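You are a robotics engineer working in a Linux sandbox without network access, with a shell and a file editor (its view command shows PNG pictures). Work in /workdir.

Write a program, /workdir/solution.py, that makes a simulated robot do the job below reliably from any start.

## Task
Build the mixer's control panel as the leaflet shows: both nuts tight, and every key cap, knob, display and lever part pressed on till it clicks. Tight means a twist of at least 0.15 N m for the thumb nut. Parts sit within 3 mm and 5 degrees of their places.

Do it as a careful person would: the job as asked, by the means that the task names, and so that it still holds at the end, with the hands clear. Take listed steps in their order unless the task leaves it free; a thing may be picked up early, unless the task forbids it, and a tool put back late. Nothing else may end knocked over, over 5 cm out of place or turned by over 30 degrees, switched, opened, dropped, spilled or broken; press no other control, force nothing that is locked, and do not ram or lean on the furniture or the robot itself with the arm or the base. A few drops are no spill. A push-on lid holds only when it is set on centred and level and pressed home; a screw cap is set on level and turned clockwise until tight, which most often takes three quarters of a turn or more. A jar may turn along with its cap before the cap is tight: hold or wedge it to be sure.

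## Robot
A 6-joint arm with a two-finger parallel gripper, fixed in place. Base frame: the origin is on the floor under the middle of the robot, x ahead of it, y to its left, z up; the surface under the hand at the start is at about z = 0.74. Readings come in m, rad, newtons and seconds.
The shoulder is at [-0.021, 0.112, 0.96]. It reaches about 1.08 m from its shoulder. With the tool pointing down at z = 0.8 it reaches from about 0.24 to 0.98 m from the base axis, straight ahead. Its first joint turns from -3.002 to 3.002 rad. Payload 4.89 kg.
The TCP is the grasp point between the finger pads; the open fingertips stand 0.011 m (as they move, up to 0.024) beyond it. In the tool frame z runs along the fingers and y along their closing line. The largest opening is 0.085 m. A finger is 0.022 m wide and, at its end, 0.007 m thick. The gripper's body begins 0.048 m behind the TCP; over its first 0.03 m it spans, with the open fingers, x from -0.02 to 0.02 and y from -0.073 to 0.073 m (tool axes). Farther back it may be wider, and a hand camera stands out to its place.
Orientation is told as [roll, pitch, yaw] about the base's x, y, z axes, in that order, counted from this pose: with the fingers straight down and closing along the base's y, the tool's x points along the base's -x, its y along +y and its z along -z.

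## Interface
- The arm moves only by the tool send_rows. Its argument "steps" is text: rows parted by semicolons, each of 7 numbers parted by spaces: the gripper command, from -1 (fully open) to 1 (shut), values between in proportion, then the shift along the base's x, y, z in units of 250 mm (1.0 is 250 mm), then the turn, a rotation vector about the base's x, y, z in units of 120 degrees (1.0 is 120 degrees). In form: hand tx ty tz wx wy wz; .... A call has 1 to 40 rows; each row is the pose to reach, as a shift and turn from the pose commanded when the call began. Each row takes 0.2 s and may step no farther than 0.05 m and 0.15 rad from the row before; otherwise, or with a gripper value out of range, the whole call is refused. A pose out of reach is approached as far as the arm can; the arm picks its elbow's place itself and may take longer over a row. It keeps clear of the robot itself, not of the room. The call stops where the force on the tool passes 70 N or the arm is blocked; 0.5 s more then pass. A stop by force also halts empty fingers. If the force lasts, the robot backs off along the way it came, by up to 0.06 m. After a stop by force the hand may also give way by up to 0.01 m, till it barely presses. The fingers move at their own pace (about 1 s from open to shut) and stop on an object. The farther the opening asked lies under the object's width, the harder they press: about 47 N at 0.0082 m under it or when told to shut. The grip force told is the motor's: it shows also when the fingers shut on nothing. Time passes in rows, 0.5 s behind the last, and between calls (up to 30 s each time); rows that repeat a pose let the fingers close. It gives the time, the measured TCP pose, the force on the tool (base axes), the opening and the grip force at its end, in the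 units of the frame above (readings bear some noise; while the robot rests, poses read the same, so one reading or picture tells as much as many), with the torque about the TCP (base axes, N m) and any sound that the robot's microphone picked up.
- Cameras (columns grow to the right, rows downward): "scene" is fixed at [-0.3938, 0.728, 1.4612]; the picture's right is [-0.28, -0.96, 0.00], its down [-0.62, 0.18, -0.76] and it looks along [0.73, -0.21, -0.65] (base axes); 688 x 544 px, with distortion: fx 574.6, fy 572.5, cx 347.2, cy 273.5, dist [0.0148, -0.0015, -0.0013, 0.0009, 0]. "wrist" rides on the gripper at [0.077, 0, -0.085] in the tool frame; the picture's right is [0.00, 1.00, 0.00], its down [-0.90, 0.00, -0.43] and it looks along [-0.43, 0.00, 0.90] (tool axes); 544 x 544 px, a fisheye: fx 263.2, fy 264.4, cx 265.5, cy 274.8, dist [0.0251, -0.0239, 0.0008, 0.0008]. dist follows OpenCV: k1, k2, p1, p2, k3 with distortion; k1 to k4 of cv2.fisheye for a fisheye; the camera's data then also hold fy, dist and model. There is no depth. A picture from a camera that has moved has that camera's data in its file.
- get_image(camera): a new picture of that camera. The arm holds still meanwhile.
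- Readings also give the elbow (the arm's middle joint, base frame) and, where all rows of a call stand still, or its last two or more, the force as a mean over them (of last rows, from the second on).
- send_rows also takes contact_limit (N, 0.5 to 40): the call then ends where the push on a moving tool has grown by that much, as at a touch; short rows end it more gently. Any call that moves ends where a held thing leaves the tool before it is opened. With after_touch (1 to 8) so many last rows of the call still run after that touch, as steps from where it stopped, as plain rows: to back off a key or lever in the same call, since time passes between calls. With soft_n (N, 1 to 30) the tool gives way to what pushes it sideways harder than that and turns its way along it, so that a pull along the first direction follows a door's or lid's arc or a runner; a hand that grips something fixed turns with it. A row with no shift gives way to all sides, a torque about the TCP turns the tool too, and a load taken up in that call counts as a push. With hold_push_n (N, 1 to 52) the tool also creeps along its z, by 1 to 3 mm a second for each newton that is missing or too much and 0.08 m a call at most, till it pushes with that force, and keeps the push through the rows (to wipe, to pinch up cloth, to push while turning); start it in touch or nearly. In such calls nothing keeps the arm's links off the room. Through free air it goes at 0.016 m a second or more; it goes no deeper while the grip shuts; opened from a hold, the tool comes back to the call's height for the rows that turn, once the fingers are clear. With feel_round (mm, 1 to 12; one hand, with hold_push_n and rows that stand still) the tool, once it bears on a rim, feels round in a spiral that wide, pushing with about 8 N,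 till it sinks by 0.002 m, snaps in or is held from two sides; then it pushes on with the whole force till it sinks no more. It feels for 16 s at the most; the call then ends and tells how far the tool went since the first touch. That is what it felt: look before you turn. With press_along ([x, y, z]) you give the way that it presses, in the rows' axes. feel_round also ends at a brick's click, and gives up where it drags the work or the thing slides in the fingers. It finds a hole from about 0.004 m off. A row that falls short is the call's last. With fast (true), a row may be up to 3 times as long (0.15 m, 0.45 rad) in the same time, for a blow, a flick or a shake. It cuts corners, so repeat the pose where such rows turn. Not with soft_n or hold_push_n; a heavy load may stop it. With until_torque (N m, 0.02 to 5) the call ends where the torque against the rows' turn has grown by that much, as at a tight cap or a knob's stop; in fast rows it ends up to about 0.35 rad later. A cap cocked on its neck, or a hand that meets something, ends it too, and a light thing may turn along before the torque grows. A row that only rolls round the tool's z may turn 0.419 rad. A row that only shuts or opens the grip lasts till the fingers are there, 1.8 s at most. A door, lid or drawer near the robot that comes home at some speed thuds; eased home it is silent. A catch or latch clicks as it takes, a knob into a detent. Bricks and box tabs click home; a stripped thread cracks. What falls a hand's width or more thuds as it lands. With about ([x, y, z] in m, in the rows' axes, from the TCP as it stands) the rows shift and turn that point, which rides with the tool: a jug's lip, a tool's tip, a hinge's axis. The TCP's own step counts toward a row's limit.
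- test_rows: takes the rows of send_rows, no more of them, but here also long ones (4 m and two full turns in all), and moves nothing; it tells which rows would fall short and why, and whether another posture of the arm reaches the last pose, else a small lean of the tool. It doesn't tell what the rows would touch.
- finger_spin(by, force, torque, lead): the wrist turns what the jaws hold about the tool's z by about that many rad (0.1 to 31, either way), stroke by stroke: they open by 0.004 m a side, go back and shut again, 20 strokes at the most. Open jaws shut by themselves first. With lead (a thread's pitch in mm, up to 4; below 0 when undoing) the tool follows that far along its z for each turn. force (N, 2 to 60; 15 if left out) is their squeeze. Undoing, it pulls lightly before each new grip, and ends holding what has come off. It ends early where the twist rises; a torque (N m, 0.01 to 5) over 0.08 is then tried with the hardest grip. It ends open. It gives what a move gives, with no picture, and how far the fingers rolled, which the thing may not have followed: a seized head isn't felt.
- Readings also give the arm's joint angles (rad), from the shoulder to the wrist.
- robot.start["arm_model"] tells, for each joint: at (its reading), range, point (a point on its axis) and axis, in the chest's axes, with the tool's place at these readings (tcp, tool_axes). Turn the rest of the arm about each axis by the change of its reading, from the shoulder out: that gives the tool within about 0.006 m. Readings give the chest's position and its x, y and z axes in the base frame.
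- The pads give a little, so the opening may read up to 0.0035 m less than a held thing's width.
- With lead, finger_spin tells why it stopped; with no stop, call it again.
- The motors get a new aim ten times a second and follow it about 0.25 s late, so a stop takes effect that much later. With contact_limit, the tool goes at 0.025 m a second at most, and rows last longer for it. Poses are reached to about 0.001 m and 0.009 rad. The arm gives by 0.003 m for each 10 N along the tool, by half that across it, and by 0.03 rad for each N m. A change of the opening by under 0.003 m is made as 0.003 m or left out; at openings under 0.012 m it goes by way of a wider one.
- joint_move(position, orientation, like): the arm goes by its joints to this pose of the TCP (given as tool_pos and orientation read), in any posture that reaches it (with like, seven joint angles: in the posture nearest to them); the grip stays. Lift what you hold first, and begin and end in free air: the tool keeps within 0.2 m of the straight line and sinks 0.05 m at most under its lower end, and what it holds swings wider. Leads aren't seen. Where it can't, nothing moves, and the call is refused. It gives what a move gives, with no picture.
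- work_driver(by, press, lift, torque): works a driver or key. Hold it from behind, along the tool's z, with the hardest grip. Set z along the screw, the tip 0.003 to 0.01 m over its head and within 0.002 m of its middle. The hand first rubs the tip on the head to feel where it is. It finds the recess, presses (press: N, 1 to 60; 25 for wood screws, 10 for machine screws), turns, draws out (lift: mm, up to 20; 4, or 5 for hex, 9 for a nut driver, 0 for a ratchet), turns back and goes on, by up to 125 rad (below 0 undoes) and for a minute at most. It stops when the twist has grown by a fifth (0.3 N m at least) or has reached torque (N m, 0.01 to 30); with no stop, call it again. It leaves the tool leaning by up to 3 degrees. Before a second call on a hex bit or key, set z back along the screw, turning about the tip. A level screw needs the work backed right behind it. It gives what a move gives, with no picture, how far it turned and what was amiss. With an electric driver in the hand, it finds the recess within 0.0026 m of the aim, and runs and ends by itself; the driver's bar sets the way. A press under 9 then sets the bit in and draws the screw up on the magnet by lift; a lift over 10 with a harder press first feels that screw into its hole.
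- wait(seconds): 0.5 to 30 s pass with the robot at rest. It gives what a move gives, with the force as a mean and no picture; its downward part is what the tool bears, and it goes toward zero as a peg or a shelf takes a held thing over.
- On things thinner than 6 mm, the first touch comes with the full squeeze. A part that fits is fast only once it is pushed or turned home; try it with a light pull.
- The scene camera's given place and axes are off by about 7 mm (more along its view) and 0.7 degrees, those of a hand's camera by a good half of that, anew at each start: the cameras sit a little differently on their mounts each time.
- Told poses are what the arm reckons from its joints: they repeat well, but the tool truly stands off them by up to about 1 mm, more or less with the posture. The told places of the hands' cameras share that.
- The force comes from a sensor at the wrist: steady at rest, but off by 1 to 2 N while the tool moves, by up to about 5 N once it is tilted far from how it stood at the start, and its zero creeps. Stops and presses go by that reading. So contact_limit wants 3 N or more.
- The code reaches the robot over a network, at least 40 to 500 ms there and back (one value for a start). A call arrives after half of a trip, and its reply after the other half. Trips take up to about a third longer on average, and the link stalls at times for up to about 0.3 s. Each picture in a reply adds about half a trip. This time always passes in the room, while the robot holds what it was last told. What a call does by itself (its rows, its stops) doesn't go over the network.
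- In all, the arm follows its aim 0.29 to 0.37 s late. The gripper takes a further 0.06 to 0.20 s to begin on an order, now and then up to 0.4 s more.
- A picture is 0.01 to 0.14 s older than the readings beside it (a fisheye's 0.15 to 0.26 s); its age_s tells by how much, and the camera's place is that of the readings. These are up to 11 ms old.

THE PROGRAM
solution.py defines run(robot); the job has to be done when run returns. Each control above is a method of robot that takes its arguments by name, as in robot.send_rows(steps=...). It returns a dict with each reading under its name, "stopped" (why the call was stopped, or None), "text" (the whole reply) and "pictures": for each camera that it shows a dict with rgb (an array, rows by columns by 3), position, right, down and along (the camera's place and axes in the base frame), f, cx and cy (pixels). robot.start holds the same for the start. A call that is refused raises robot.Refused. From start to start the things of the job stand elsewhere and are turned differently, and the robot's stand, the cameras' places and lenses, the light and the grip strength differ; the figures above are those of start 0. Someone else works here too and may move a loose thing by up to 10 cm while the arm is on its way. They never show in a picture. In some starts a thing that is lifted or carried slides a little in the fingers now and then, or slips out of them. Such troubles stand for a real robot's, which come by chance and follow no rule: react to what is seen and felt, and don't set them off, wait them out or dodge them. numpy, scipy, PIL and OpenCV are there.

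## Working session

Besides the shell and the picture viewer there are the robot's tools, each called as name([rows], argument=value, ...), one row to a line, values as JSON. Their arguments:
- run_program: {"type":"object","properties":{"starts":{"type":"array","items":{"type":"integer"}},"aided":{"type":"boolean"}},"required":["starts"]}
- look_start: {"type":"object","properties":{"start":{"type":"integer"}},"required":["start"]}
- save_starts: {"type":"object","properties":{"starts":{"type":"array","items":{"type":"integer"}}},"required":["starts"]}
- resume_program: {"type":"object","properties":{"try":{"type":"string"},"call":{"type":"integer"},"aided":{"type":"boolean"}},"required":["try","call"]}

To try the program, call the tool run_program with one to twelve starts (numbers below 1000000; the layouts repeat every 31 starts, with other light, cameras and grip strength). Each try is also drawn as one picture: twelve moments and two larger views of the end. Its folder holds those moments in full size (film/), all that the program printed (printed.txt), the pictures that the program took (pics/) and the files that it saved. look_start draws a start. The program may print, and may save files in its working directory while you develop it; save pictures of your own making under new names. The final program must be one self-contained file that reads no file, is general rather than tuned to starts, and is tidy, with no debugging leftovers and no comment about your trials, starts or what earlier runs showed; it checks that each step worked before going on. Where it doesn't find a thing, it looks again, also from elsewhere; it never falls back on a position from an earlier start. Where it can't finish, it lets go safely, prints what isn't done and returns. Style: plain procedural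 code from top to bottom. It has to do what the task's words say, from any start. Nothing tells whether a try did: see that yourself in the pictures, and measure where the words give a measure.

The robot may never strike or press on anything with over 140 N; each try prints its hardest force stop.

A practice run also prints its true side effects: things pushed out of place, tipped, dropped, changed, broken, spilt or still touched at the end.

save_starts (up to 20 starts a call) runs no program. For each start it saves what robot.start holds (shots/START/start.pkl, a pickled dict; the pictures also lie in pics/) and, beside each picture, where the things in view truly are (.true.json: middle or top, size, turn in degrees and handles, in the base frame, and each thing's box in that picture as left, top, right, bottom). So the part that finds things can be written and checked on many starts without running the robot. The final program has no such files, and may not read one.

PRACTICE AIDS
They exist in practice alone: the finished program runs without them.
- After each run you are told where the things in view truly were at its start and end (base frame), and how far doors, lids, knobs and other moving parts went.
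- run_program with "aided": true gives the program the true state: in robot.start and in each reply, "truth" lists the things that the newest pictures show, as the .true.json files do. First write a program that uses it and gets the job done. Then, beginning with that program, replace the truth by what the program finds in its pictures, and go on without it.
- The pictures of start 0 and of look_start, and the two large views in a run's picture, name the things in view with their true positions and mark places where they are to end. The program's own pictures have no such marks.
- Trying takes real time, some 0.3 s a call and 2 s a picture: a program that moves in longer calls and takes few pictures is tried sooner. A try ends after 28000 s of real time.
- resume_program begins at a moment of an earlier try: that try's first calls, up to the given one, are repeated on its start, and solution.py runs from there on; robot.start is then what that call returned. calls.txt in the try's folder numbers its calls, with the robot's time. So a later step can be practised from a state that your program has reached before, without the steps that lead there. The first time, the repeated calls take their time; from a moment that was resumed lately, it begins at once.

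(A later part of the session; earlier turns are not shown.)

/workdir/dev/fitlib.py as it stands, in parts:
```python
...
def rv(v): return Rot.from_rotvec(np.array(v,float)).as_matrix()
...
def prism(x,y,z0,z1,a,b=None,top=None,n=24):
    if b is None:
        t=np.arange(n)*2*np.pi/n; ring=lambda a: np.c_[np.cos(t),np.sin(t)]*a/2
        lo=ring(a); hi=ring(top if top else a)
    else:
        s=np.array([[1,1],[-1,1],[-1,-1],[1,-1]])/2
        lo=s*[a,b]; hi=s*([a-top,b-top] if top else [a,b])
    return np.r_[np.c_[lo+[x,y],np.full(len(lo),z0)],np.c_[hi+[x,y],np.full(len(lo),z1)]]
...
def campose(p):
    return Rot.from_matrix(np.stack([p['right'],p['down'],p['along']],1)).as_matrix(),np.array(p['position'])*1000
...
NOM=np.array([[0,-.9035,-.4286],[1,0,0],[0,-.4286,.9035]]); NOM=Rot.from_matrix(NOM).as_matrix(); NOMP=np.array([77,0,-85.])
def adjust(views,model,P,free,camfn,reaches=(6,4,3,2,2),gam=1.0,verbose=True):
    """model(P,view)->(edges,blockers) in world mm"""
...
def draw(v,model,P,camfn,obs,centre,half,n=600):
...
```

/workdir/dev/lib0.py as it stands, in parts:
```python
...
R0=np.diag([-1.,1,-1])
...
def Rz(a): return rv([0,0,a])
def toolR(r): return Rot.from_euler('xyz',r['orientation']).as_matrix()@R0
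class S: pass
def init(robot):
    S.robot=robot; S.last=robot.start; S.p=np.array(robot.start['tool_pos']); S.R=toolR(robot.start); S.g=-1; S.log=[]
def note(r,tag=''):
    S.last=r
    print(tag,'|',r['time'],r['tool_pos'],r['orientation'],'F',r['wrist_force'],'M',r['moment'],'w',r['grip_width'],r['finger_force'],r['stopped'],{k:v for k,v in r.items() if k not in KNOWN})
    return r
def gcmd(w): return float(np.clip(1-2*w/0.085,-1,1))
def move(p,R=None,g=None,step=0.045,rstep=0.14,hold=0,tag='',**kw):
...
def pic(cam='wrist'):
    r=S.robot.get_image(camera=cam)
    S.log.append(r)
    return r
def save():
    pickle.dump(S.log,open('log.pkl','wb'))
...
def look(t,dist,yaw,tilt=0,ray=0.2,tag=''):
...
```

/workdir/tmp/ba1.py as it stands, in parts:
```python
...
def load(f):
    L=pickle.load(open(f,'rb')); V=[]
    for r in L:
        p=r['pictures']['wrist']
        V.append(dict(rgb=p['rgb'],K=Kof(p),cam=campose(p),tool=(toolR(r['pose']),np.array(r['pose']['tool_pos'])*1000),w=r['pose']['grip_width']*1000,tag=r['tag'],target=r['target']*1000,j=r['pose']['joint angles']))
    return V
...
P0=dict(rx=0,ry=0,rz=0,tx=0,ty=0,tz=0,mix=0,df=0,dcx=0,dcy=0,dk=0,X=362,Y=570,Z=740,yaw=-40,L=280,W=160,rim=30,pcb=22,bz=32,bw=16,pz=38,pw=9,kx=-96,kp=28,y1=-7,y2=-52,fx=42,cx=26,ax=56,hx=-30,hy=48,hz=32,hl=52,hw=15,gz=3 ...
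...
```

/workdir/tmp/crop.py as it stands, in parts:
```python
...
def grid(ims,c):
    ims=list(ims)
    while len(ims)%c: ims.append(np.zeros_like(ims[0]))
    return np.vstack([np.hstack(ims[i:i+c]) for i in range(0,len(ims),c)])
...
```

```bash
cd /workdir; cat > tmp/ba2.py <<'E'
import sys
sys.path.insert(0,'tmp')
from ba1 import *
def camfn(P,v):
    Rc,c=v['cam']; Rt=Rc@NOM.T; R,t=v['tool']; pt=c-Rt@NOMP
    Rt=rv(Rot.from_matrix(R@Rt.T).as_rotvec()*P['mixr'])@Rt; pt=pt+(t-pt)*P['mix']
    return Rt@rv(np.array([P['rx'],P['ry'],P['rz']])/1000)@NOM, pt+Rt@(NOMP+[P['tx'],P['ty'],P['tz']]), v['K']
if __name__=='__main__':
    V=load('runs/005_start0/log.pkl')[:15]
    P=pickle.load(open('tmp/P1.pkl','rb')); P.update(mixr=0,hz=37.5,hy=46,hw=15,hl=50,hx=-30,ly=-30,qz=48,sz=46)
    cam='rx ry rz tx ty tz X Y yaw'.split()
    geo=[k for k in P0 if k not in cam+'mix df dcx dcy dk Z'.split()]
    P,obs,r=adjust(V,chassis,P,cam+geo,camfn,(3,2,2),gam=1.5)
    pickle.dump(P,open('tmp/P2.pkl','wb'))
    cv2.imwrite('tmp/a.png',grid([draw(V[i],chassis,P,camfn,obs[i],V[i]['target'],h,500) for i,h in((7,70),(8,70),(10,60))],3))
    for m in ((0,0),(1,0),(1,1),(0,1)):
        P.update(mix=m[0],mixr=m[1]); print(m)
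        adjust(V,chassis,P,cam+['Z'],camfn,(2,2),gam=1.5)
    adjust(V,chassis,P,cam+['Z','mix','mixr'],camfn,(2,2),gam=1.5)
E
time python3 tmp/ba2.py
```

```text
mad [0.22 0.18 0.21 0.19 0.17 0.16 0.26 0.28 0.13 0.21 0.31 0.22 0.18 0.16
 0.34] all 0.209
{'rx': -0.9, 'ry': -2.2, 'rz': -2.13, 'tx': -1.17, 'ty': -0.43, 'tz': 2.6, 'X': 360.98, 'Y': 568.56, 'yaw': -40.09, 'L': 279.95, 'W': 160.29, 'rim': 33.43, 'pcb': 27.21, 'bz': 37.73, 'bw': 14.95, 'pz': 42.73, 'pw': 9.22, 'kx': -95.07, 'kp': 27.96, 'y1': -7.85, 'y2': -51.86, 'fx': 40.85, 'cx': 25.86, 'ax': 55.88, 'hx': -30.04, 'hy': 46.15, 'hz': 37.48, 'hl': 51.92, 'hw': 15.96, 'gz': 43.91, 'gl': 38.04, 'gw': 6.07, 'lx': 95.19, 'ly': -31.17, 'lz': 38.18, 'lw': 19.93, 'qz': 48.7, 'qw': 8.6, 's1': 31.93, 's2': 66.17, 'sy': 46.3, 'cz': 36.05, 'cw': 10.28, 'sz': 46.47, 'sw': 4.77, 'ux': 108.02, 'uy': 58.04, 'vz': 34.12, 'vw': 12.03, 'uz': 48.4, 'uw': 5.2}
(0, 0)
mad [0.22 0.18 0.21 0.19 0.17 0.16 0.26 0.28 0.13 0.22 0.31 0.22 0.18 0.17
 0.35] all 0.209
{'rx': -0.9, 'ry': -2.21, 'rz': -2.13, 'tx': -1.17, 'ty': -0.43, 'tz': 2.6, 'X': 360.98, 'Y': 568.56, 'yaw': -40.09, 'Z': 740.0}
(1, 0)
mad [0.22 0.21 0.2  0.18 0.19 0.17 0.26 0.18 0.23 0.15 0.31 0.34 0.15 0.14
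 0.36] all 0.206
{'rx': -1.24, 'ry': -2.01, 'rz': -2.82, 'tx': -1.67, 'ty': -0.54, 'tz': 3.32, 'X': 361.88, 'Y': 569.39, 'yaw': -40.05, 'Z': 738.51}
(1, 1)
mad [0.26 0.21 0.18 0.2  0.2  0.22 0.22 0.21 0.24 0.15 0.24 0.36 0.18 0.14
 0.38] all 0.213
{'rx': -0.71, 'ry': -1.59, 'rz': -3.15, 'tx': -1.97, 'ty': -0.43, 'tz': 3.2, 'X': 361.98, 'Y': 569.65, 'yaw': -40.03, 'Z': 738.68}
(0, 1)
mad [0.17 0.19 0.16 0.17 0.18 0.22 0.28 0.3  0.14 0.18 0.29 0.19 0.14 0.15
 0.25] all 0.193
{'rx': -0.31, 'ry': -1.96, 'rz': -2.47, 'tx': -1.44, 'ty': -0.31, 'tz': 2.51, 'X': 361.07, 'Y': 568.81, 'yaw': -40.07, 'Z': 740.13}
mad [0.19 0.17 0.17 0.13 0.17 0.18 0.25 0.24 0.17 0.15 0.27 0.24 0.13 0.14
 0.27] all 0.183
{'rx': -0.71, 'ry': -1.95, 'rz': -2.65, 'tx': -1.55, 'ty': -0.41, 'tz': 2.86, 'X': 361.44, 'Y': 569.08, 'yaw': -40.06, 'Z': 739.42, 'mix': 0.45, 'mixr': 0.57}
real	0m55.179s
user	1m5.329s
sys	0m0.328s
```

View /workdir/tmp/a.png

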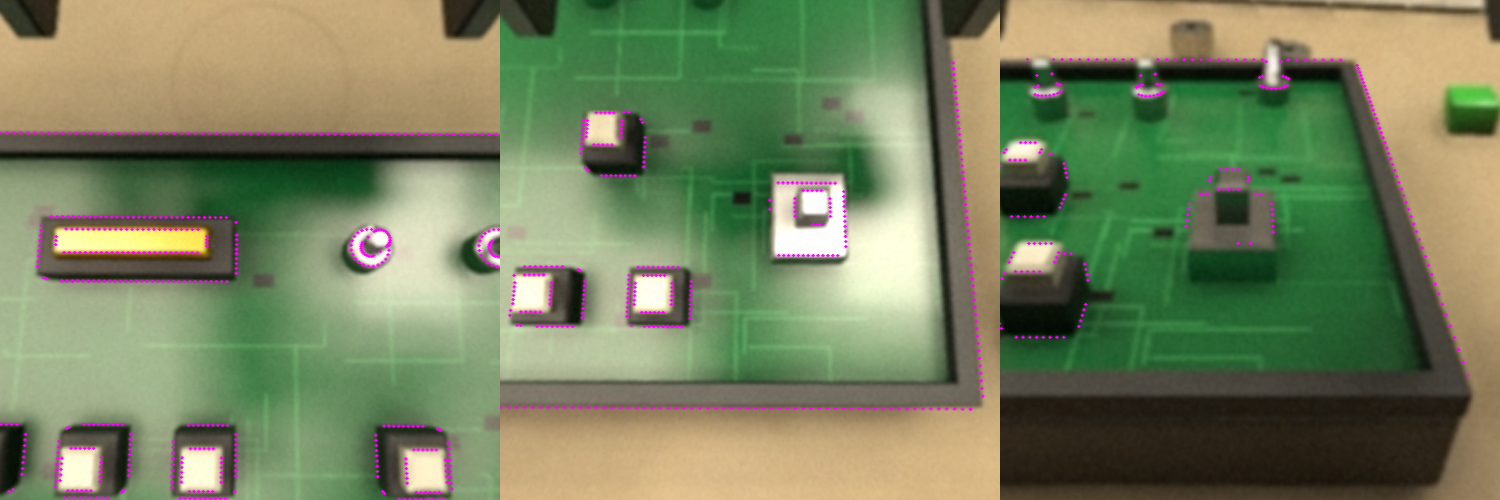

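```bash
cd /workdir; cat > tmp/ba3.py <<'E'
import sys
sys.path.insert(0,'tmp')
from ba2 import *
V=load('runs/005_start0/log.pkl')
P=pickle.load(open('tmp/P2.pkl','rb')); C={**{k:P[k] for k in 'df dcx dcy dk'.split()},'rx': -0.71, 'ry': -1.95, 'rz': -2.65, 'tx': -1.55, 'ty': -0.41, 'tz': 2.86,'mix':.5,'mixr':.5,'Z':739.4}
def place(P,E,B=None):
    R=Rz(np.radians(P['yaw']))@rv([0,np.radians(P.get('pitch',0)),0]); t=np.array([P['X'],P['Y'],P['Z']])
    return [(V@R.T+t,m) for V,m in E],[V@R.T+t for V in (B if B is not None else [V for V,_ in E])]
def along(V,z): return V[:,[2,0,1]]+[0,0,z]
def alongy(V): return V[:,[0,2,1]]
def plate(P,v):
    t=P['t']; E=[(prism(0,0,0,t,P['L'],P['W']),'far')]
    E+=[(prism(x,y,0,t,P['k'],P['k']),'hole') for x,y in [(x,y) for x in(-95,-67,-39,-11) for y in(-8,-52)]+[(41,-8),(26,-52),(56,-52)]]
    E+=[(prism(-30,P['dy'],0,t,P['dl'],P['dw']),'hole'),(prism(P['lx'],P['ly'],0,t,P['ll'],P['lw']),'hole')]
    E+=[(prism(x,P['sy'],0,t,P['sd']),'hole') for x in(32,66)]+[(prism(x,58,0,t,P['ud']),'hole') for x in(-108,108)]
    H=[]
    for s in(1,-1):
        H+=[(alongy(prism(s*P['hx'],P['hz'],P['h1']+5,P['h2']-5,P['hd'])),'sil')]+[(prism(s*P['hx'],y,t+2,P['hz']-5,P['hd']),'sil') for y in(P['h1'],P['h2'])]
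    return place(P,E+H,[V for V,_ in H])
def cap(P,v): return place(P,[(prism(0,0,0,P['h'],P['a'],P['a'],P['d']),'sil')])
def knob(P,v): return place(P,[(prism(0,0,0,P['h'],P['a'],top=P['b']),'sil-'),(prism(0,0,P['h'],P['h2'],P['c']),'top+')])
def nut(P,v): return place(P,[(prism(0,0,P['h0'],P['h'],P['a']),'both'),(prism(0,0,P['h']-.1,P['h'],P['c'],n=12),'top-')])
def disp(P,v): return place(P,[(prism(0,0,0,P['h'],P['a'],P['b']),'sil-'),(prism(0,0,P['h'],P['h2'],P['c'],P['d']),'top+')])
def grip(P,v): return place(P,[(prism(0,0,0,P['h'],P['a'],P['b']),'sil-'),(along(prism(0,0,-P['l']/2,P['l']/2,P['c']),P['h2']),'sil-')])
def stem(P,v): return place(P,[(along(prism(0,0,0,P['l1'],P['a'],P['a2']),P['a2']/2),'both'),(along(prism(0,0,P['l1'],P['l2'],P['b'],P['b2']),P['a2']/2),'both'),(along(prism(0,0,P['l2'],P['l3'],P['c'],P['c2']),P['a2']/2),'both')])
def ortho(v,c,z,h=50,n=400):
    Rc,e,K=camfn(C,v); X,Y=np.meshgrid(np.linspace(-h,h,n),np.linspace(h,-h,n))
    uv=pix(K,(np.stack([X+c[0],Y+c[1],0*X+z],-1)-e)@Rc).astype('f4')
    return cv2.remap(v['rgb'][:,:,::-1],uv[...,0],uv[...,1],cv2.INTER_CUBIC)
if __name__=='__main__':
    cv2.imwrite('tmp/a.png',grid([ortho([v for v in V if v['tag']==n][0],[v for v in V if v['tag']==n][0]['target'],z) for n,z in(('knob',757),('stem',755),('grip',752),('disp',752))],4))
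    print([[v for v in V if v['tag']==n][0]['target'] for n in('knob','stem','grip','disp')])
E
python3 tmp/ba3.py
```

```text
[array([150.48691, 743.23716, 748.     ]), array([718.69069, 496.8864 , 748.     ]), array([696.26146, 326.91798, 748.     ]), array([506.61218, 277.71681, 748.     ])]
```

View /workdir/tmp/a.png

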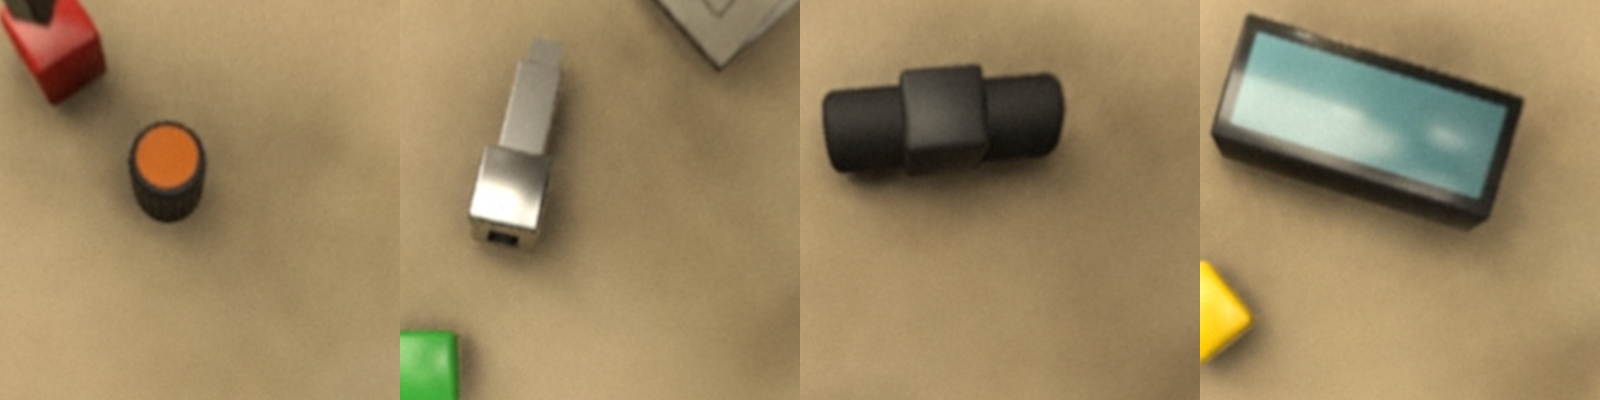

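```bash
cd /workdir; cat > tmp/ba4.py <<'E'
import sys
sys.path.insert(0,'tmp')
from ba3 import *
ims=[]; out={}
for n,m,P0,pose,geo in (
 ('pl',plate,dict(X=269,Y=949,yaw=-117,t=3,L=280,W=160,k=18,dy=46,dl=56,dw=20,lx=95,ly=-30,ll=24,lw=28,sy=46,sd=15,ud=7.5,hx=129,hz=28,hd=8,h1=-50,h2=22),'X Y yaw',None),
 ('cap',cap,dict(X=151,Y=635,yaw=89,h=14.5,a=20,d=2),'X Y yaw',None),
 ('knob',knob,dict(X=142.3,Y=754,yaw=0,h=17,a=19,b=18,h2=18,c=15),'X Y',None),
 ('nut',nut,dict(X=541,Y=600,yaw=0,h0=4,h=16,a=22,c=6),'X Y',None),
 ('disp',disp,dict(X=499.5,Y=299,yaw=-17,h=12,a=72,b=30,h2=12.5,c=64,d=23),'X Y yaw',None),
 ('grip',grip,dict(X=682.3,Y=347,yaw=4,h=22,a=20,b=22,l=60,c=20,h2=11),'X Y yaw',None),
 ('stem',stem,dict(X=695,Y=490,yaw=78,pitch=0,l1=18,a=17,a2=17,l2=42,b=11,b2=11,l3=51,c=8,c2=8),'X Y yaw',None)):
    vs=[v for v in V if v['tag']==n]; P={**C,**P0}; print(n)
    P,obs,r=adjust(vs,m,P,pose.split(),camfn,(6,4,3),gam=1.5,verbose=False)
    P,obs,r=adjust(vs,m,P,[k for k in P0 if k!='yaw' or 'yaw' in pose],camfn,(5,4,3,2,2),gam=1.5)
    out[n]=P
    c=np.array([P['X'],P['Y'],750.])
    if n=='stem': c+=Rz(np.radians(P['yaw']))@[25,0,0]
    if n=='pl': ims+=[draw(vs[i],m,P,camfn,obs[i],c+[-45,-90,0],60,360) for i in (1,2)]
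    else: ims+=[draw(v,m,P,camfn,o,c,42 if n in('disp','grip','stem') else 22,360) for v,o in zip(vs,obs)]
pickle.dump(out,open('tmp/P4.pkl','wb'))
cv2.imwrite('tmp/a.png',grid(ims,5))
E
python3 tmp/ba4.py
```

```text
pl
mad [0.28 0.28 0.29] all 0.286
{'X': 268.56, 'Y': 948.21, 'yaw': -117.41, 't': 3.59, 'L': 278.5, 'W': 159.88, 'k': 18.21, 'dy': 45.94, 'dl': 55.35, 'dw': 18.92, 'lx': 96.19, 'ly': -30.85, 'll': 22.79, 'lw': 29.04, 'sy': 45.96, 'sd': 15.25, 'ud': 7.42, 'hx': 129.71, 'hz': 25.72, 'hd': 8.33, 'h1': -49.96, 'h2': 20.07}
cap
mad [0.26 0.23] all 0.238
{'X': 150.57, 'Y': 634.93, 'yaw': 89.46, 'h': 14.9, 'a': 18.67, 'd': -0.02}
knob
mad [0.16 0.26] all 0.218
{'X': 142.36, 'Y': 753.31, 'h': 18.47, 'a': 18.6, 'b': 18.82, 'h2': 18.87, 'c': 15.18}
nut
mad [0.18 0.21] all 0.211
{'X': 540.18, 'Y': 599.42, 'h0': 4.18, 'h': 17.08, 'a': 21.77, 'c': 6.55}
disp
mad [0.15 0.31 0.15 0.3 ] all 0.177
{'X': 498.17, 'Y': 297.28, 'yaw': -16.96, 'h': 15.86, 'a': 71.13, 'b': 30.17, 'h2': 16.03, 'c': 63.32, 'd': 23.26}
grip
mad [0.32 0.18 0.28 0.56] all 0.363
{'X': 681.65, 'Y': 346.43, 'yaw': 4.87, 'h': 20.48, 'a': 19.52, 'b': 18.77, 'l': 56.96, 'c': 17.23, 'h2': 10.97}
stem
mad [0.47 0.57 0.3  0.49] all 0.412
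{'X': 694.5, 'Y': 487.83, 'yaw': 78.23, 'pitch': 2.84, 'l1': 19.69, 'a': 17.4, 'a2': 19.76, 'l2': 44.98, 'b': 11.57, 'b2': 10.91, 'l3': 51.97, 'c': 8.75, 'c2': 7.04}
```

View /workdir/tmp/a.png

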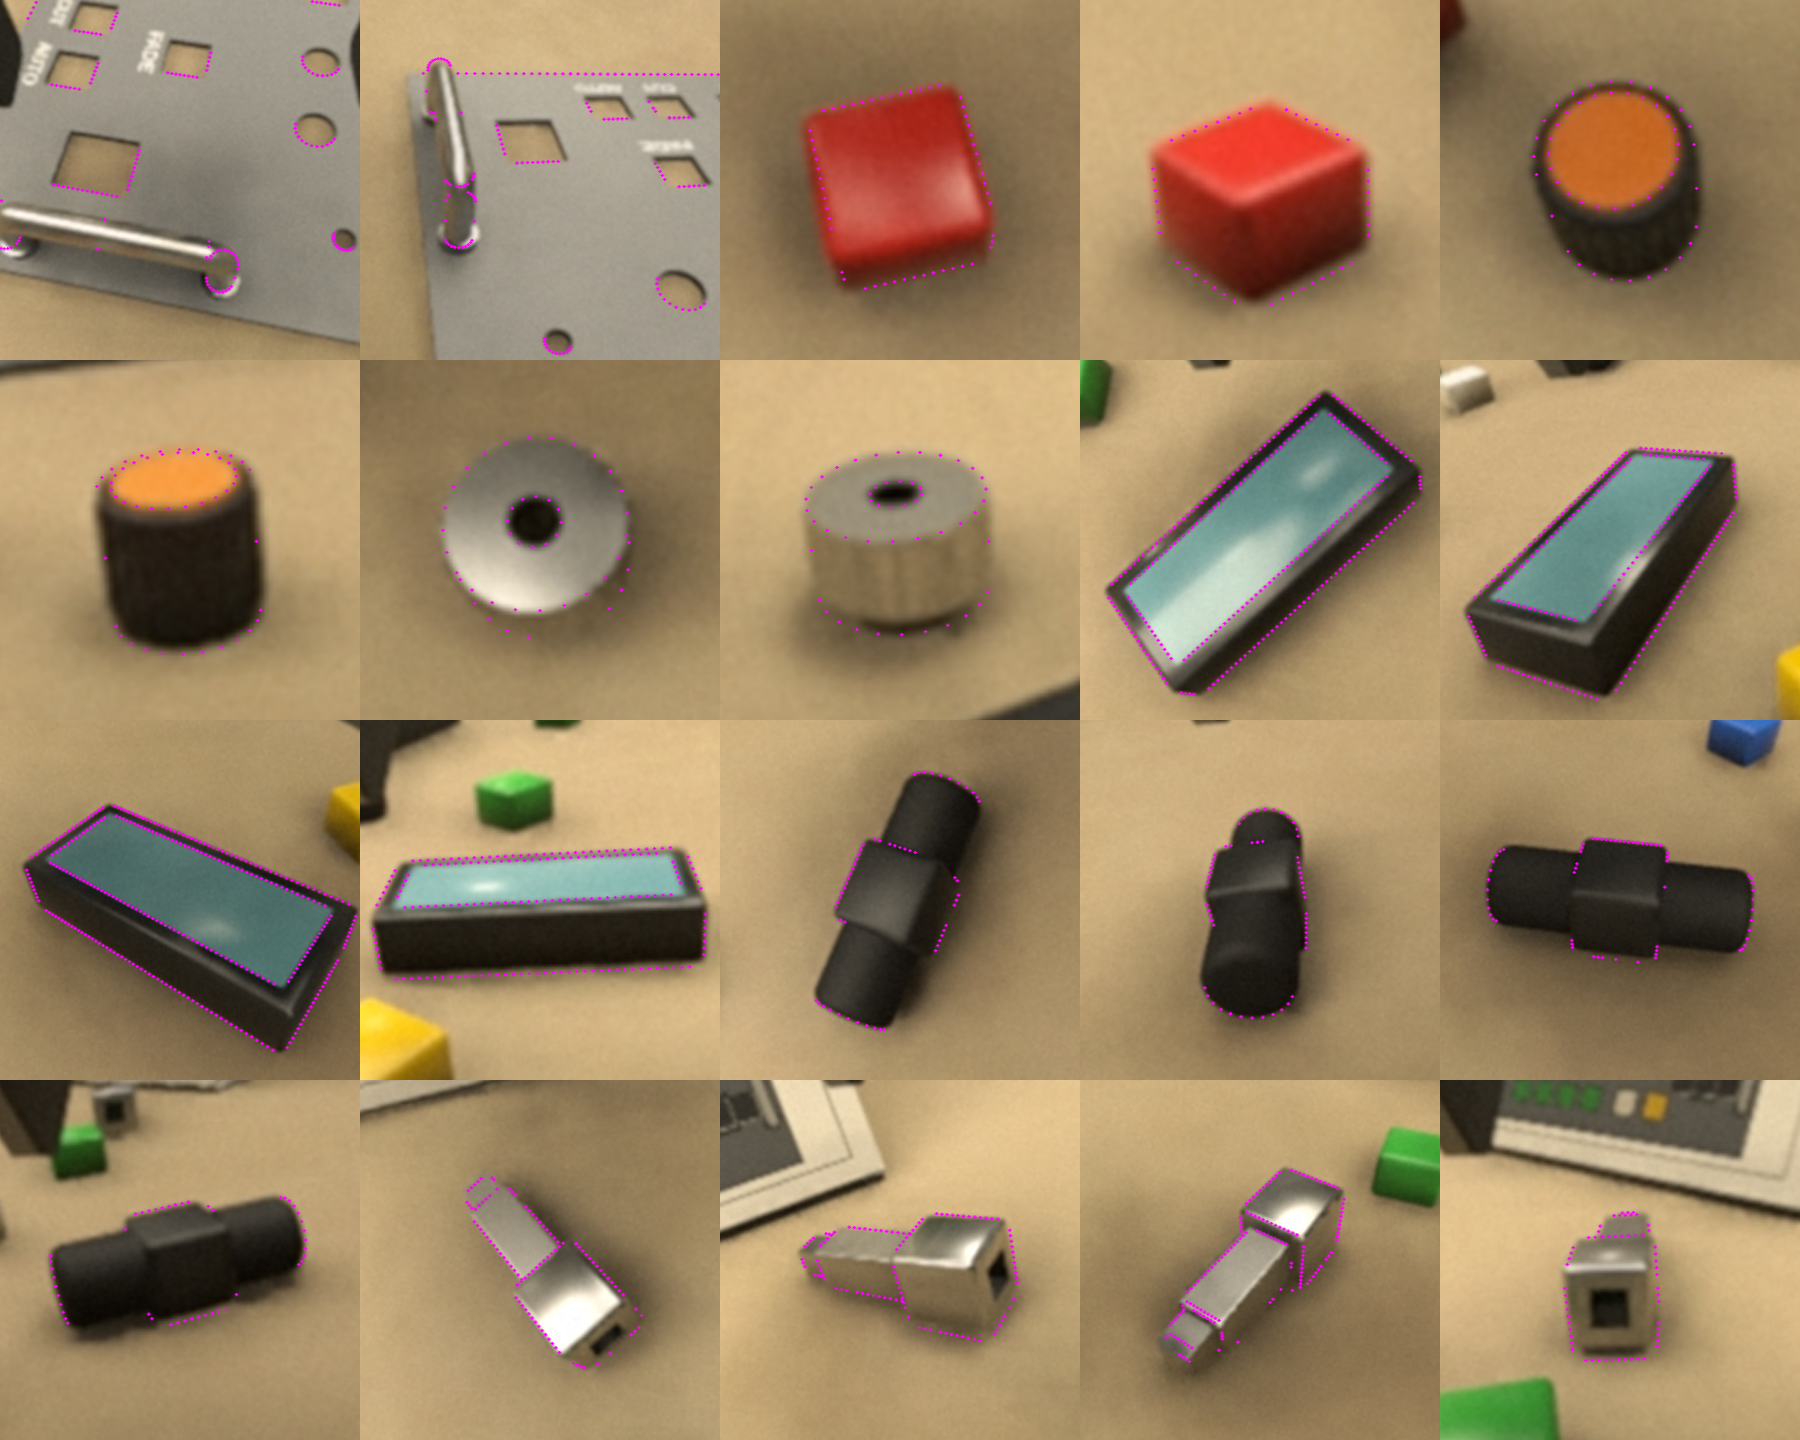

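```bash
cd /workdir; cat >> dev/lib0.py <<'E'
def mv(p,R=None,w=None,**kw): return move(np.array(p)/1000,R,None if w is None else gcmd(w/1000),**kw)
def here(): return S.p*1000
def snap(tag,t=None,cam='wrist'):
    r=pic(cam); r['pose']=S.last; r['tag']=tag; r['target']=S.p.copy() if t is None else np.array(t)/1000; return r
def Y(a): return Rz(np.radians(a))@R0
E
cat > dev/e3.py <<'E'
def run(robot):
    init(robot)
    q=np.array([200,520,0.])
    mv(q+[0,0,800],Y(70))
    for w in (85,60,45,30,20,10,0):
        mv(q+[0,0,775],w=w,hold=4); snap('fing%d'%w)
        r=mv(q+[0,0,740],contact_limit=4,step=0.002,tag='touch %d'%w)
        if w==85: print(r['text'])
        note(robot.wait(seconds=0.5),'wait')
    mv(q+[0,0,830])
    Q=Rz(np.radians(-117.4)); P=np.array([268.9,948.7,0]); h=P+Q@[130,15,0]
    R=Y(-117.4+90+180)
    mv([h[0],h[1],830],R,w=30); snap('pre')
    mv([h[0],h[1],769.5],hold=2,tag='down'); snap('down')
    mv(here(),w=0,hold=5,tag='shut'); snap('shut')
    mv(here()+[0,0,10],step=0.002,hold=3,tag='lift'); snap('lift')
    mv(here()+[0,0,40],step=0.005,hold=3,tag='lift'); snap('lift'); snap('lift',cam='scene')
    note(robot.wait(seconds=5),'wait'); snap('lift')
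    save()
E
cat dev/lib0.py dev/e3.py > solution.py
```

```text
(no output)
```

run_program(starts=[0], aided=true)

```text
start 0: the program ran to its end; ended at 67 s after 43 calls; force stops 0; side effects: wj face plate is still touched; picture: runs/006_start0/film.png
truly, at the start (base frame, m): panel chassis middle [0.362, 0.57, 0.764], turned -40.0 degrees; face plate middle [0.269, 0.949, 0.756], turned -117.0 degrees; thumb nut middle [0.541, 0.6, 0.748], turned -76.0 degrees; thumb nut middle [0.524, 0.655, 0.748], turned -71.0 degrees; red key cap middle [0.056, 0.633, 0.747], turned 42.0 degrees; red key cap middle [0.27, 0.447, 0.747], turned 120.0 degrees; red key cap middle [0.151, 0.635, 0.747], turned 89.0 degrees; red key cap middle [0.112, 0.79, 0.747], turned 123.0 degrees; green key cap middle [0.414, 0.281, 0.747], turned -167.0 degrees; green key cap middle [0.673, 0.455, 0.747], turned 90.0 degrees; green key cap middle [0.512, 0.379, 0.747], turned 119.0 degrees; green key cap middle [0.567, 0.515, 0.747], turned 45.0 degrees; white key cap middle [0.631, 0.403, 0.747], turned 46.0 degrees; yellow key cap middle [0.457, 0.249, 0.747], turned -142.0 degrees; blue key cap middle [0.656, 0.248, 0.747], turned -125.0 degrees; audio knob middle [0.46, 0.41, 0.749], turned 94.0 degrees
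truly, at the end (base frame, m): panel chassis middle [0.362, 0.57, 0.764], turned -40.0 degrees; face plate middle [0.267, 0.949, 0.802], turned -117.0 degrees; thumb nut middle [0.541, 0.6, 0.748], turned -76.0 degrees; thumb nut middle [0.524, 0.655, 0.748], turned -71.0 degrees; red key cap middle [0.056, 0.633, 0.747], turned 42.0 degrees; red key cap middle [0.27, 0.447, 0.747], turned 120.0 degrees; red key cap middle [0.151, 0.635, 0.747], turned 89.0 degrees; red key cap middle [0.112, 0.79, 0.747], turned 123.0 degrees; green key cap middle [0.414, 0.281, 0.747], turned -167.0 degrees; green key cap middle [0.673, 0.455, 0.747], turned 90.0 degrees; green key cap middle [0.512, 0.379, 0.747], turned 119.0 degrees; green key cap middle [0.567, 0.515, 0.747], turned 45.0 degrees; white key cap middle [0.631, 0.403, 0.747], turned 46.0 degrees; yellow key cap middle [0.457, 0.249, 0.747], turned -142.0 degrees; blue key cap middle [0.656, 0.248, 0.747], turned -125.0 degrees; audio knob middle [0.46, 0.41, 0.749], turned 94.0 degrees
.2  0.52 0.74] | 37.6 [0.1994, 0.5208, 0.7642] [-0.002, 0.001, 1.217] F [0.2, 0.2, 0.8] M [0.01, 0.02, 0.0] w 0.0104 0.0 stopped in row 8: the force on the tool changed by as much as was asked; the commanded pose now lies on the row's line, as far along as the tool got {'stopped in row 8': "the force on the tool changed by as much as was asked; the commanded pose now lies on the row's line, as far along as the tool got"}
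wait | 38.8 [0.1994, 0.5208, 0.7642] [-0.002, 0.001, 1.217] F [0.2, 0.0, 0.6] M [0.01, 0.03, 0.0] w 0.0104 0.0 None {'mean force': [0.17, 0.08, 0.66]}
 move [0.2   0.52  0.775] | 40.6 [0.2001, 0.5194, 0.7746] [-0.002, 0.001, 1.218] F [0.1, 0.1, -0.1] M [-0.01, 0.03, -0.02] w 0.0 33.6 None {'mean force': [0.26, -0.05, 0.05]}
touch 0 move [0.2  0.52 0.74] | 43.2 [0.2001, 0.5194, 0.7637] [-0.002, 0.001, 1.217] F [0.3, 0.4, 0.8] M [0.0, 0.03, 0.0] w 0.0 34.1 stopped in row 8: the force on the tool changed by as much as was asked; the commanded pose now lies on the row's line, as far along as the tool got {'stopped in row 8': "the force on the tool changed by as much as was asked; the commanded pose now lies on the row's line, as far along as the tool got"}
wait | 44.5 [0.2001, 0.5193, 0.7637] [-0.002, 0.001, 1.218] F [0.1, 0.0, 0.4] M [-0.01, 0.02, 0.0] w 0.0 33.7 None {'mean force': [0.23, 0.11, 0.37]}
 move [0.2  0.52 0.83] | 45.7 [0.2004, 0.52, 0.8304] [-0.002, 0.0, 1.218] F [0.1, -0.2, -0.3] M [0.02, 0.03, -0.01] w 0.0 33.8 None {}
 move [0.2224 0.8264 0.83  ] | 48.7 [0.2222, 0.826, 0.8298] [0.004, 0.0, 2.674] F [0.2, 0.0, 0.1] M [0.0, 0.03, -0.01] w 0.03 0.0 None {}
down move [0.2224 0.8264 0.7695] | 50.7 [0.2227, 0.8263, 0.7694] [0.002, -0.002, 2.672] F [-0.2, -0.2, 0.4] M [0.03, -0.02, 0.0] w 0.03 0.0 None {'mean force': [0.0, -0.05, 0.15]}
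shut move [0.2224 0.8264 0.7695] | 53.6 [0.2227, 0.8265, 0.7708] [0.002, 0.0, 2.67] F [0.2, 0.2, 3.3] M [-0.11, 0.06, -0.06] w 0.0087 47.0 None {'mean force': [-0.04, -0.15, 2.75]}
lift move [0.2224 0.8264 0.7795] | 56.6 [0.2228, 0.8263, 0.7778] [0.014, 0.0, 2.672] F [-0.1, -0.4, -3.5] M [-0.39, 0.16, -0.01] w 0.0087 47.1 None {'mean force': [0.0, -0.24, -3.51]}
lift move [0.2224 0.8264 0.8195] | 60.1 [0.2228, 0.8259, 0.8191] [0.007, -0.003, 2.672] F [-0.3, 0.2, -3.7] M [-0.46, 0.12, -0.01] w 0.0087 46.9 None {'mean force': [0.07, 0.06, -3.63]}
wait | 66.5 [0.2229, 0.8259, 0.8191] [0.007, -0.003, 2.672] F [-0.1, 0.2, -3.6] M [-0.45, 0.15, -0.01] w 0.0087 46.5 None {'mean force': [0.01, 0.17, -3.63]}
```

```bash
cd /workdir; head -42 runs/006_start0/printed.txt | cut -c1-135 | grep -v "^ move"; python3 - <<'E'
import pickle,sys,cv2
sys.path.insert(0,'tmp')
from crop import *
L=pickle.load(open('runs/006_start0/log.pkl','rb'))
for r in L[7:]: print(r['tag'],[t for t in r['truth'] if t['name']=='face plate'])
cv2.imwrite('tmp/a.png',grid([L[i]['pictures']['wrist']['rgb'][:,:,::-1] for i in (0,3,4,6,8,11)],3))
E
```

```text
touch 85 move [0.2  0.52 0.74] | 8.4 [0.2001, 0.5199, 0.7509] [-0.002, 0.001, 1.217] F [0.6, -0.2, 0.7] M [-0.01, 0.08, 0.01] w 0.0851 
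time: 8.4
tool_pos: [0.2001, 0.5199, 0.7509]
orientation: [-0.002, 0.001, 1.217]
wrist_force: [0.6, -0.2, 0.7]
moment: [-0.01, 0.08, 0.01]
grip_width: 0.0851
finger_force: 0.2
joint angles: [1.058, 0.532, 0.0, 2.054, 2.585, 1.573, -0.161]
elbow: [0.1599, 0.191, 1.326]
joints allow a turn about the tool's z of: [3.142, -2.793]
chest position: [0.0001, -0.0001, 0.96]
chest axes: [[1.0, 0.0, 0.0], [0.0, 1.0, 0.0], [0.0, 0.0, 1.0]]
stopped in row 15: the force on the tool changed by as much as was asked; the commanded pose now lies on the row's line, as far along a
wait | 9.6 [0.2001, 0.5199, 0.7509] [-0.003, 0.001, 1.217] F [0.4, 0.1, 0.5] M [-0.04, 0.07, 0.01] w 0.0851 0.4 None {'mean force': [0.
touch 60 move [0.2  0.52 0.74] | 14.8 [0.1998, 0.52, 0.7588] [-0.002, 0.001, 1.217] F [0.5, 0.2, 0.9] M [-0.05, 0.07, 0.0] w 0.0605 0.1
wait | 16.0 [0.1998, 0.52, 0.7589] [-0.003, 0.001, 1.218] F [0.2, 0.2, 0.9] M [-0.04, 0.04, 0.01] w 0.0605 0.0 None {'mean force': [0.3
touch 45 move [0.2  0.52 0.74] | 20.7 [0.2001, 0.5198, 0.7615] [-0.002, 0.001, 1.218] F [0.2, 0.1, 0.5] M [-0.04, 0.05, 0.0] w 0.0451 0
wait | 21.9 [0.2001, 0.5198, 0.7615] [-0.003, 0.001, 1.218] F [0.6, 0.1, 0.5] M [-0.02, 0.09, 0.0] w 0.0451 0.1 None {'mean force': [0.
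touch 30 move [0.2  0.52 0.74] | 26.4 [0.2001, 0.5204, 0.7635] [-0.002, 0.001, 1.218] F [-0.1, -0.1, 0.5] M [0.02, 0.0, 0.0] w 0.0305 0
wait | 27.6 [0.2001, 0.5204, 0.7635] [-0.002, 0.001, 1.218] F [-0.2, -0.2, 0.5] M [0.02, 0.0, 0.0] w 0.0305 0.2 None {'mean force': [-0
touch 20 move [0.2  0.52 0.74] | 32.0 [0.2001, 0.5195, 0.7641] [-0.002, 0.001, 1.217] F [0.4, 0.0, 1.3] M [0.03, 0.06, 0.01] w 0.0204 0
wait | 33.2 [0.2001, 0.5195, 0.7641] [-0.002, 0.001, 1.218] F [0.4, -0.4, 0.7] M [0.05, 0.08, 0.01] w 0.0204 0.0 None {'mean force': [0
touch 10 move [0.2  0.52 0.74] | 37.6 [0.1994, 0.5208, 0.7642] [-0.002, 0.001, 1.217] F [0.2, 0.2, 0.8] M [0.01, 0.02, 0.0] w 0.0104 0.
wait | 38.8 [0.1994, 0.5208, 0.7642] [-0.002, 0.001, 1.217] F [0.2, 0.0, 0.6] M [0.01, 0.03, 0.0] w 0.0104 0.0 None {'mean force': [0.1
touch 0 move [0.2  0.52 0.74] | 43.2 [0.2001, 0.5194, 0.7637] [-0.002, 0.001, 1.217] F [0.3, 0.4, 0.8] M [0.0, 0.03, 0.0] w 0.0 34.1 st
wait | 44.5 [0.2001, 0.5193, 0.7637] [-0.002, 0.001, 1.218] F [0.1, 0.0, 0.4] M [-0.01, 0.02, 0.0] w 0.0 33.7 None {'mean force': [0.23
down move [0.2224 0.8264 0.7695] | 50.7 [0.2227, 0.8263, 0.7694] [0.002, -0.002, 2.672] F [-0.2, -0.2, 0.4] M [0.03, -0.02, 0.0] w 0.03
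shut move [0.2224 0.8264 0.7695] | 53.6 [0.2227, 0.8265, 0.7708] [0.002, 0.0, 2.67] F [0.2, 0.2, 3.3] M [-0.11, 0.06, -0.06] w 0.0087 4
lift move [0.2224 0.8264 0.7795] | 56.6 [0.2228, 0.8263, 0.7778] [0.014, 0.0, 2.672] F [-0.1, -0.4, -3.5] M [-0.39, 0.16, -0.01] w 0.00
lift move [0.2224 0.8264 0.8195] | 60.1 [0.2228, 0.8259, 0.8191] [0.007, -0.003, 2.672] F [-0.3, 0.2, -3.7] M [-0.46, 0.12, -0.01] w 0.
wait | 66.5 [0.2229, 0.8259, 0.8191] [0.007, -0.003, 2.672] F [-0.1, 0.2, -3.6] M [-0.45, 0.15, -0.01] w 0.0087 46.5 None {'mean force'
pre [{'name': 'face plate', 'centre': [0.269, 0.949, 0.756], 'size': [0.28, 0.16, 0.032], 'yaw': -117.0, 'tilt': 0, 'foot_top_z': [0.74, 0.772]}]
down [{'name': 'face plate', 'centre': [0.269, 0.949, 0.756], 'size': [0.28, 0.16, 0.032], 'yaw': -117.0, 'tilt': 0, 'foot_top_z': [0.74, 0.772]}]
shut [{'name': 'face plate', 'centre': [0.269, 0.949, 0.756], 'size': [0.28, 0.16, 0.032], 'yaw': -117.0, 'tilt': 0, 'foot_top_z': [0.74, 0.772]}]
lift [{'name': 'face plate', 'centre': [0.268, 0.949, 0.76], 'size': [0.28, 0.16, 0.032], 'yaw': -117.0, 'tilt': 1, 'foot_top_z': [0.74, 0.78]}]
lift [{'name': 'face plate', 'centre': [0.267, 0.949, 0.802], 'size': [0.28, 0.16, 0.032], 'yaw': -117.0, 'tilt': 1, 'foot_top_z': [0.783, 0.821]}]
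lift [{'name': 'face plate', 'centre': [0.267, 0.949, 0.802], 'size': [0.28, 0.16, 0.032], 'yaw': -117.0, 'tilt': 1, 'foot_top_z': [0.783, 0.821]}]
lift [{'name': 'face plate', 'centre': [0.267, 0.949, 0.802], 'size': [0.28, 0.16, 0.032], 'yaw': -117.0, 'tilt': 1, 'foot_top_z': [0.783, 0.821]}]
```

View /workdir/tmp/a.png

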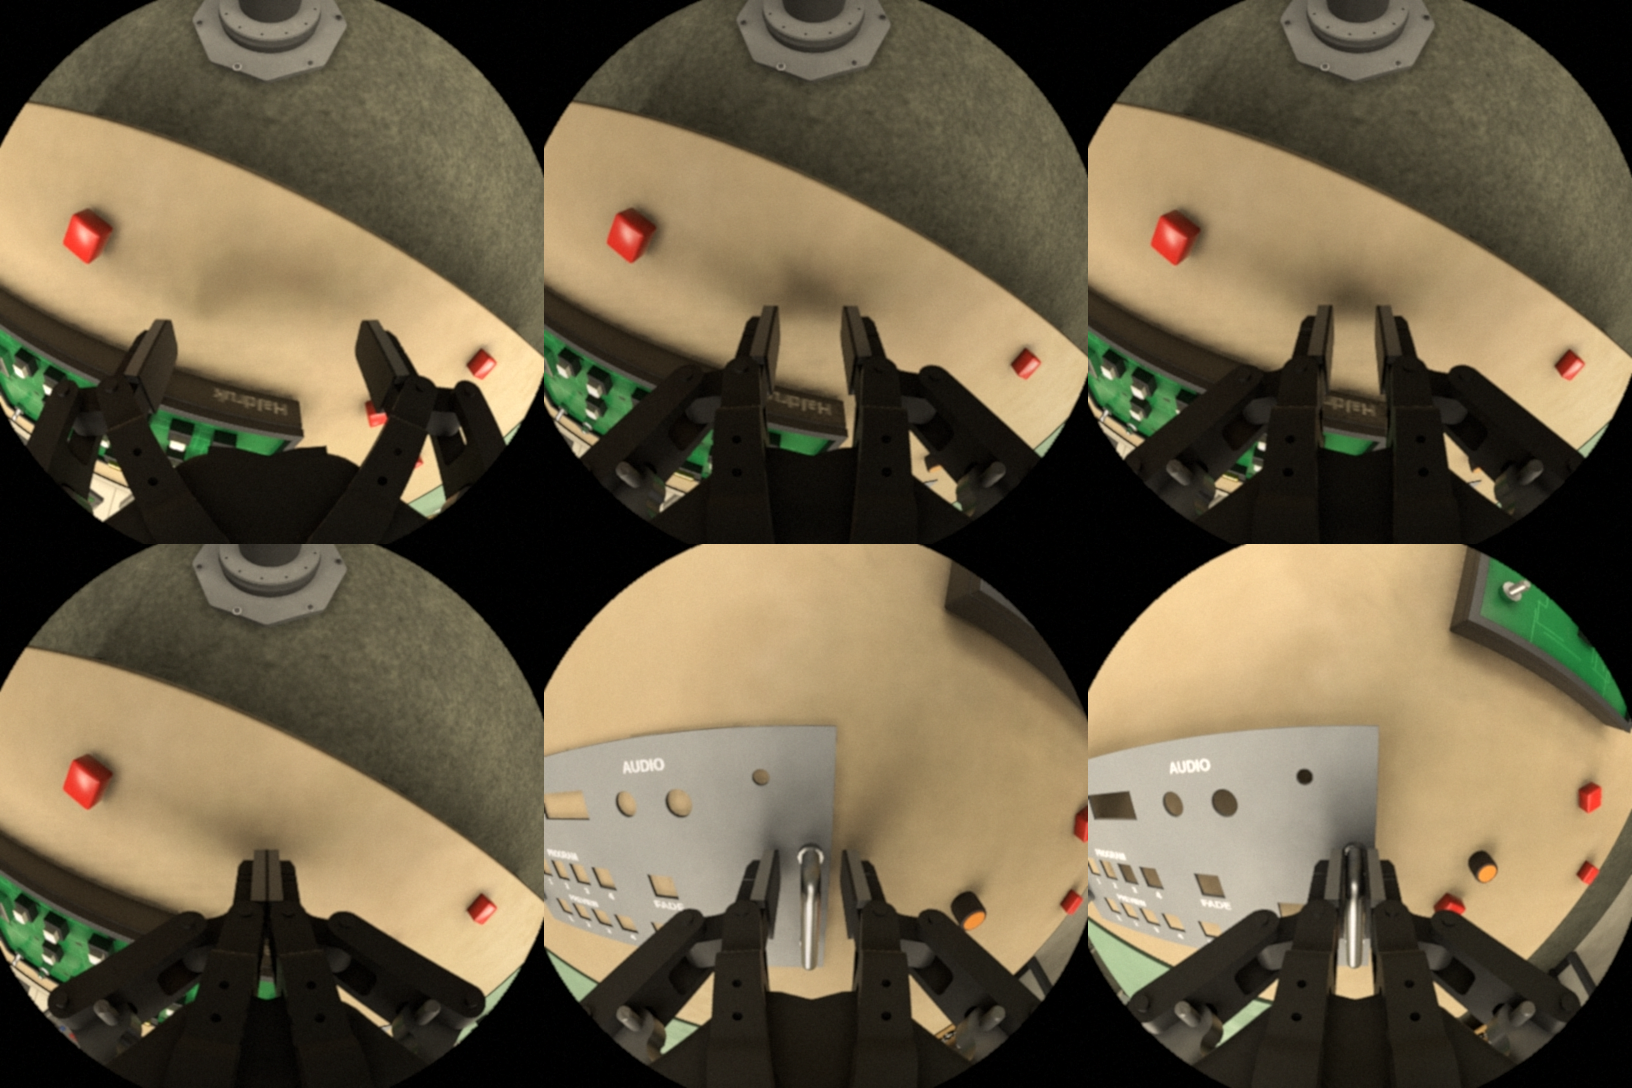

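```bash
cd /workdir; cat > tmp/ba5.py <<'E'
import sys
sys.path.insert(0,'tmp')
from ba3 import *
import ba3
def load2(f):
    L=pickle.load(open(f,'rb')); V=[]
    for r in L:
        if 'wrist' not in r['pictures']: continue
        p=r['pictures']['wrist']
        V.append(dict(rgb=p['rgb'],K=Kof(p),cam=campose(p),tool=(toolR(r['pose']),np.array(r['pose']['tool_pos'])*1000),w=r['pose']['grip_width']*1000,tag=r['tag'],target=r['target']*1000,j=r['pose']['joint angles']))
    return V
def place6(P,E,B=None):
    R=Rz(np.radians(P['yaw']))@rv([np.radians(P.get('roll',0)),np.radians(P.get('pitch',0)),0]); t=np.array([P['X'],P['Y'],P['Z']])
    return [(V@R.T+t,m) for V,m in E],[V@R.T+t for V in (B if B is not None else [V for V,_ in E])]
ba3.place=place6
if __name__=='__main__':
    W=load2('runs/006_start0/log.pkl')
    P=pickle.load(open('tmp/P4.pkl','rb'))['pl']; P.update(roll=0,pitch=0,Z=740)
    P,obs,r=adjust(W[7:10],plate,P,'X Y yaw t L W k dy dl dw lx ly ll lw sy sd ud'.split(),camfn,(4,3,2),gam=1.5)
    P.update(Z=786,pitch=-1.5,X=267)
    P,obs,r=adjust(W[-1:],plate,P,'X Y Z yaw roll pitch'.split(),camfn,(6,4,3,2),gam=1.5)
    R=Rz(np.radians(P['yaw']))@rv([np.radians(P.get('roll',0)),np.radians(P.get('pitch',0)),0]); t=np.array([P['X'],P['Y'],P['Z']])
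    Rt,pt=W[-1]['tool']
    print((Rt.T@R).round(5).tolist(),(Rt.T@(t-pt)).round(2).tolist())
E
python3 tmp/ba5.py; tail -3 runs/006_start0/calls.txt
```

```text
mad [0.25 0.33 0.24] all 0.277
{'X': 268.52, 'Y': 948.26, 'yaw': -117.25, 't': 2.82, 'L': 280.19, 'W': 160.6, 'k': 17.39, 'dy': 46.08, 'dl': 54.89, 'dw': 18.96, 'lx': 96.2, 'ly': -31.29, 'll': 22.79, 'lw': 28.71, 'sy': 45.96, 'sd': 15.01, 'ud': 7.46}
mad [0.16] all 0.156
{'X': 266.9, 'Y': 948.07, 'Z': 785.92, 'yaw': -116.58, 'roll': -0.1, 'pitch': -1.1}
[[0.0057, 0.99998, -0.00139], [0.99991, -0.00571, -0.01228], [-0.01229, -0.00132, -0.99992]] [-15.95, -129.09, 32.32]
41 60.6 s get_image
42 66.5 s wait
43 66.7 s get_image
```

```bash
cd /workdir; cat >> dev/lib0.py <<'E'
def meas(): return np.array(S.last['tool_pos'])*1000
def servo(p,R,n=3,tag='servo',**kw):
    mv(p,R,hold=1,tag=tag,**kw)
    for i in range(n):
        e=np.array(p)-meas(); dR=R@toolR(S.last).T
        if np.linalg.norm(e[:2])<0.25 and np.linalg.norm(Rot.from_matrix(dR).as_rotvec())<0.002: break
        mv(here()+e,dR@S.R,hold=1,tag=tag)
CH=np.array([361.9,569.6,740]); QC=Rz(np.radians(-40.05))
def ch(x,y,z): return CH+QC@[x,y,z]
def tr(r,name):
    for t in r['truth']:
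        if name in t['name']: print('   TRUTH',t['name'],(QC.T@(np.array(t['centre'])*1000-CH)).round(1),t['yaw'],t['tilt'],t['foot_top_z'])
E
cat > dev/e4.py <<'E'
def run(robot):
    init(robot); S.g=1
    Rh=Rot.from_matrix([[0.0057, 0.99998, -0.00139], [0.99991, -0.00571, -0.01228], [-0.01229, -0.00132, -0.99992]]).as_matrix(); th=np.array([-15.95, -129.09, 32.32])
    Rh=Rh@rv([0,np.radians(-0.3),0])
    mv(here()+[0,0,30])
    R=QC@Rh.T
    mv(ch(0,0,70)-R@th,R,step=0.02,rstep=0.06)
    servo(ch(0,0,55)-R@th,R)
    r=snap('above'); tr(r,'plate')
    r=mv(here()-[0,0,26],contact_limit=5,step=0.001,tag='lower'); print(meas()+R@th-CH)
    r=snap('low'); tr(r,'plate'); tr(r,'chassis')
    mv(here(),w=25,hold=3)
    mv(here()+[0,0,60])
    r=snap('rel'); tr(r,'plate'); tr(r,'chassis')
    look(ch(0,0,37)/1000,0.2,50,tag='pc')
    save()
E
cat dev/lib0.py dev/e4.py > solution.py; sed -i "s/,r\['stopped'\],{k:v for k,v in r.items() if k not in KNOWN})/,{k[:30]:str(v)[:150] for k,v in r.items() if k not in KNOWN})/" dev/lib0.py; cat dev/lib0.py dev/e4.py > solution.py
```

```text
(no output)
```

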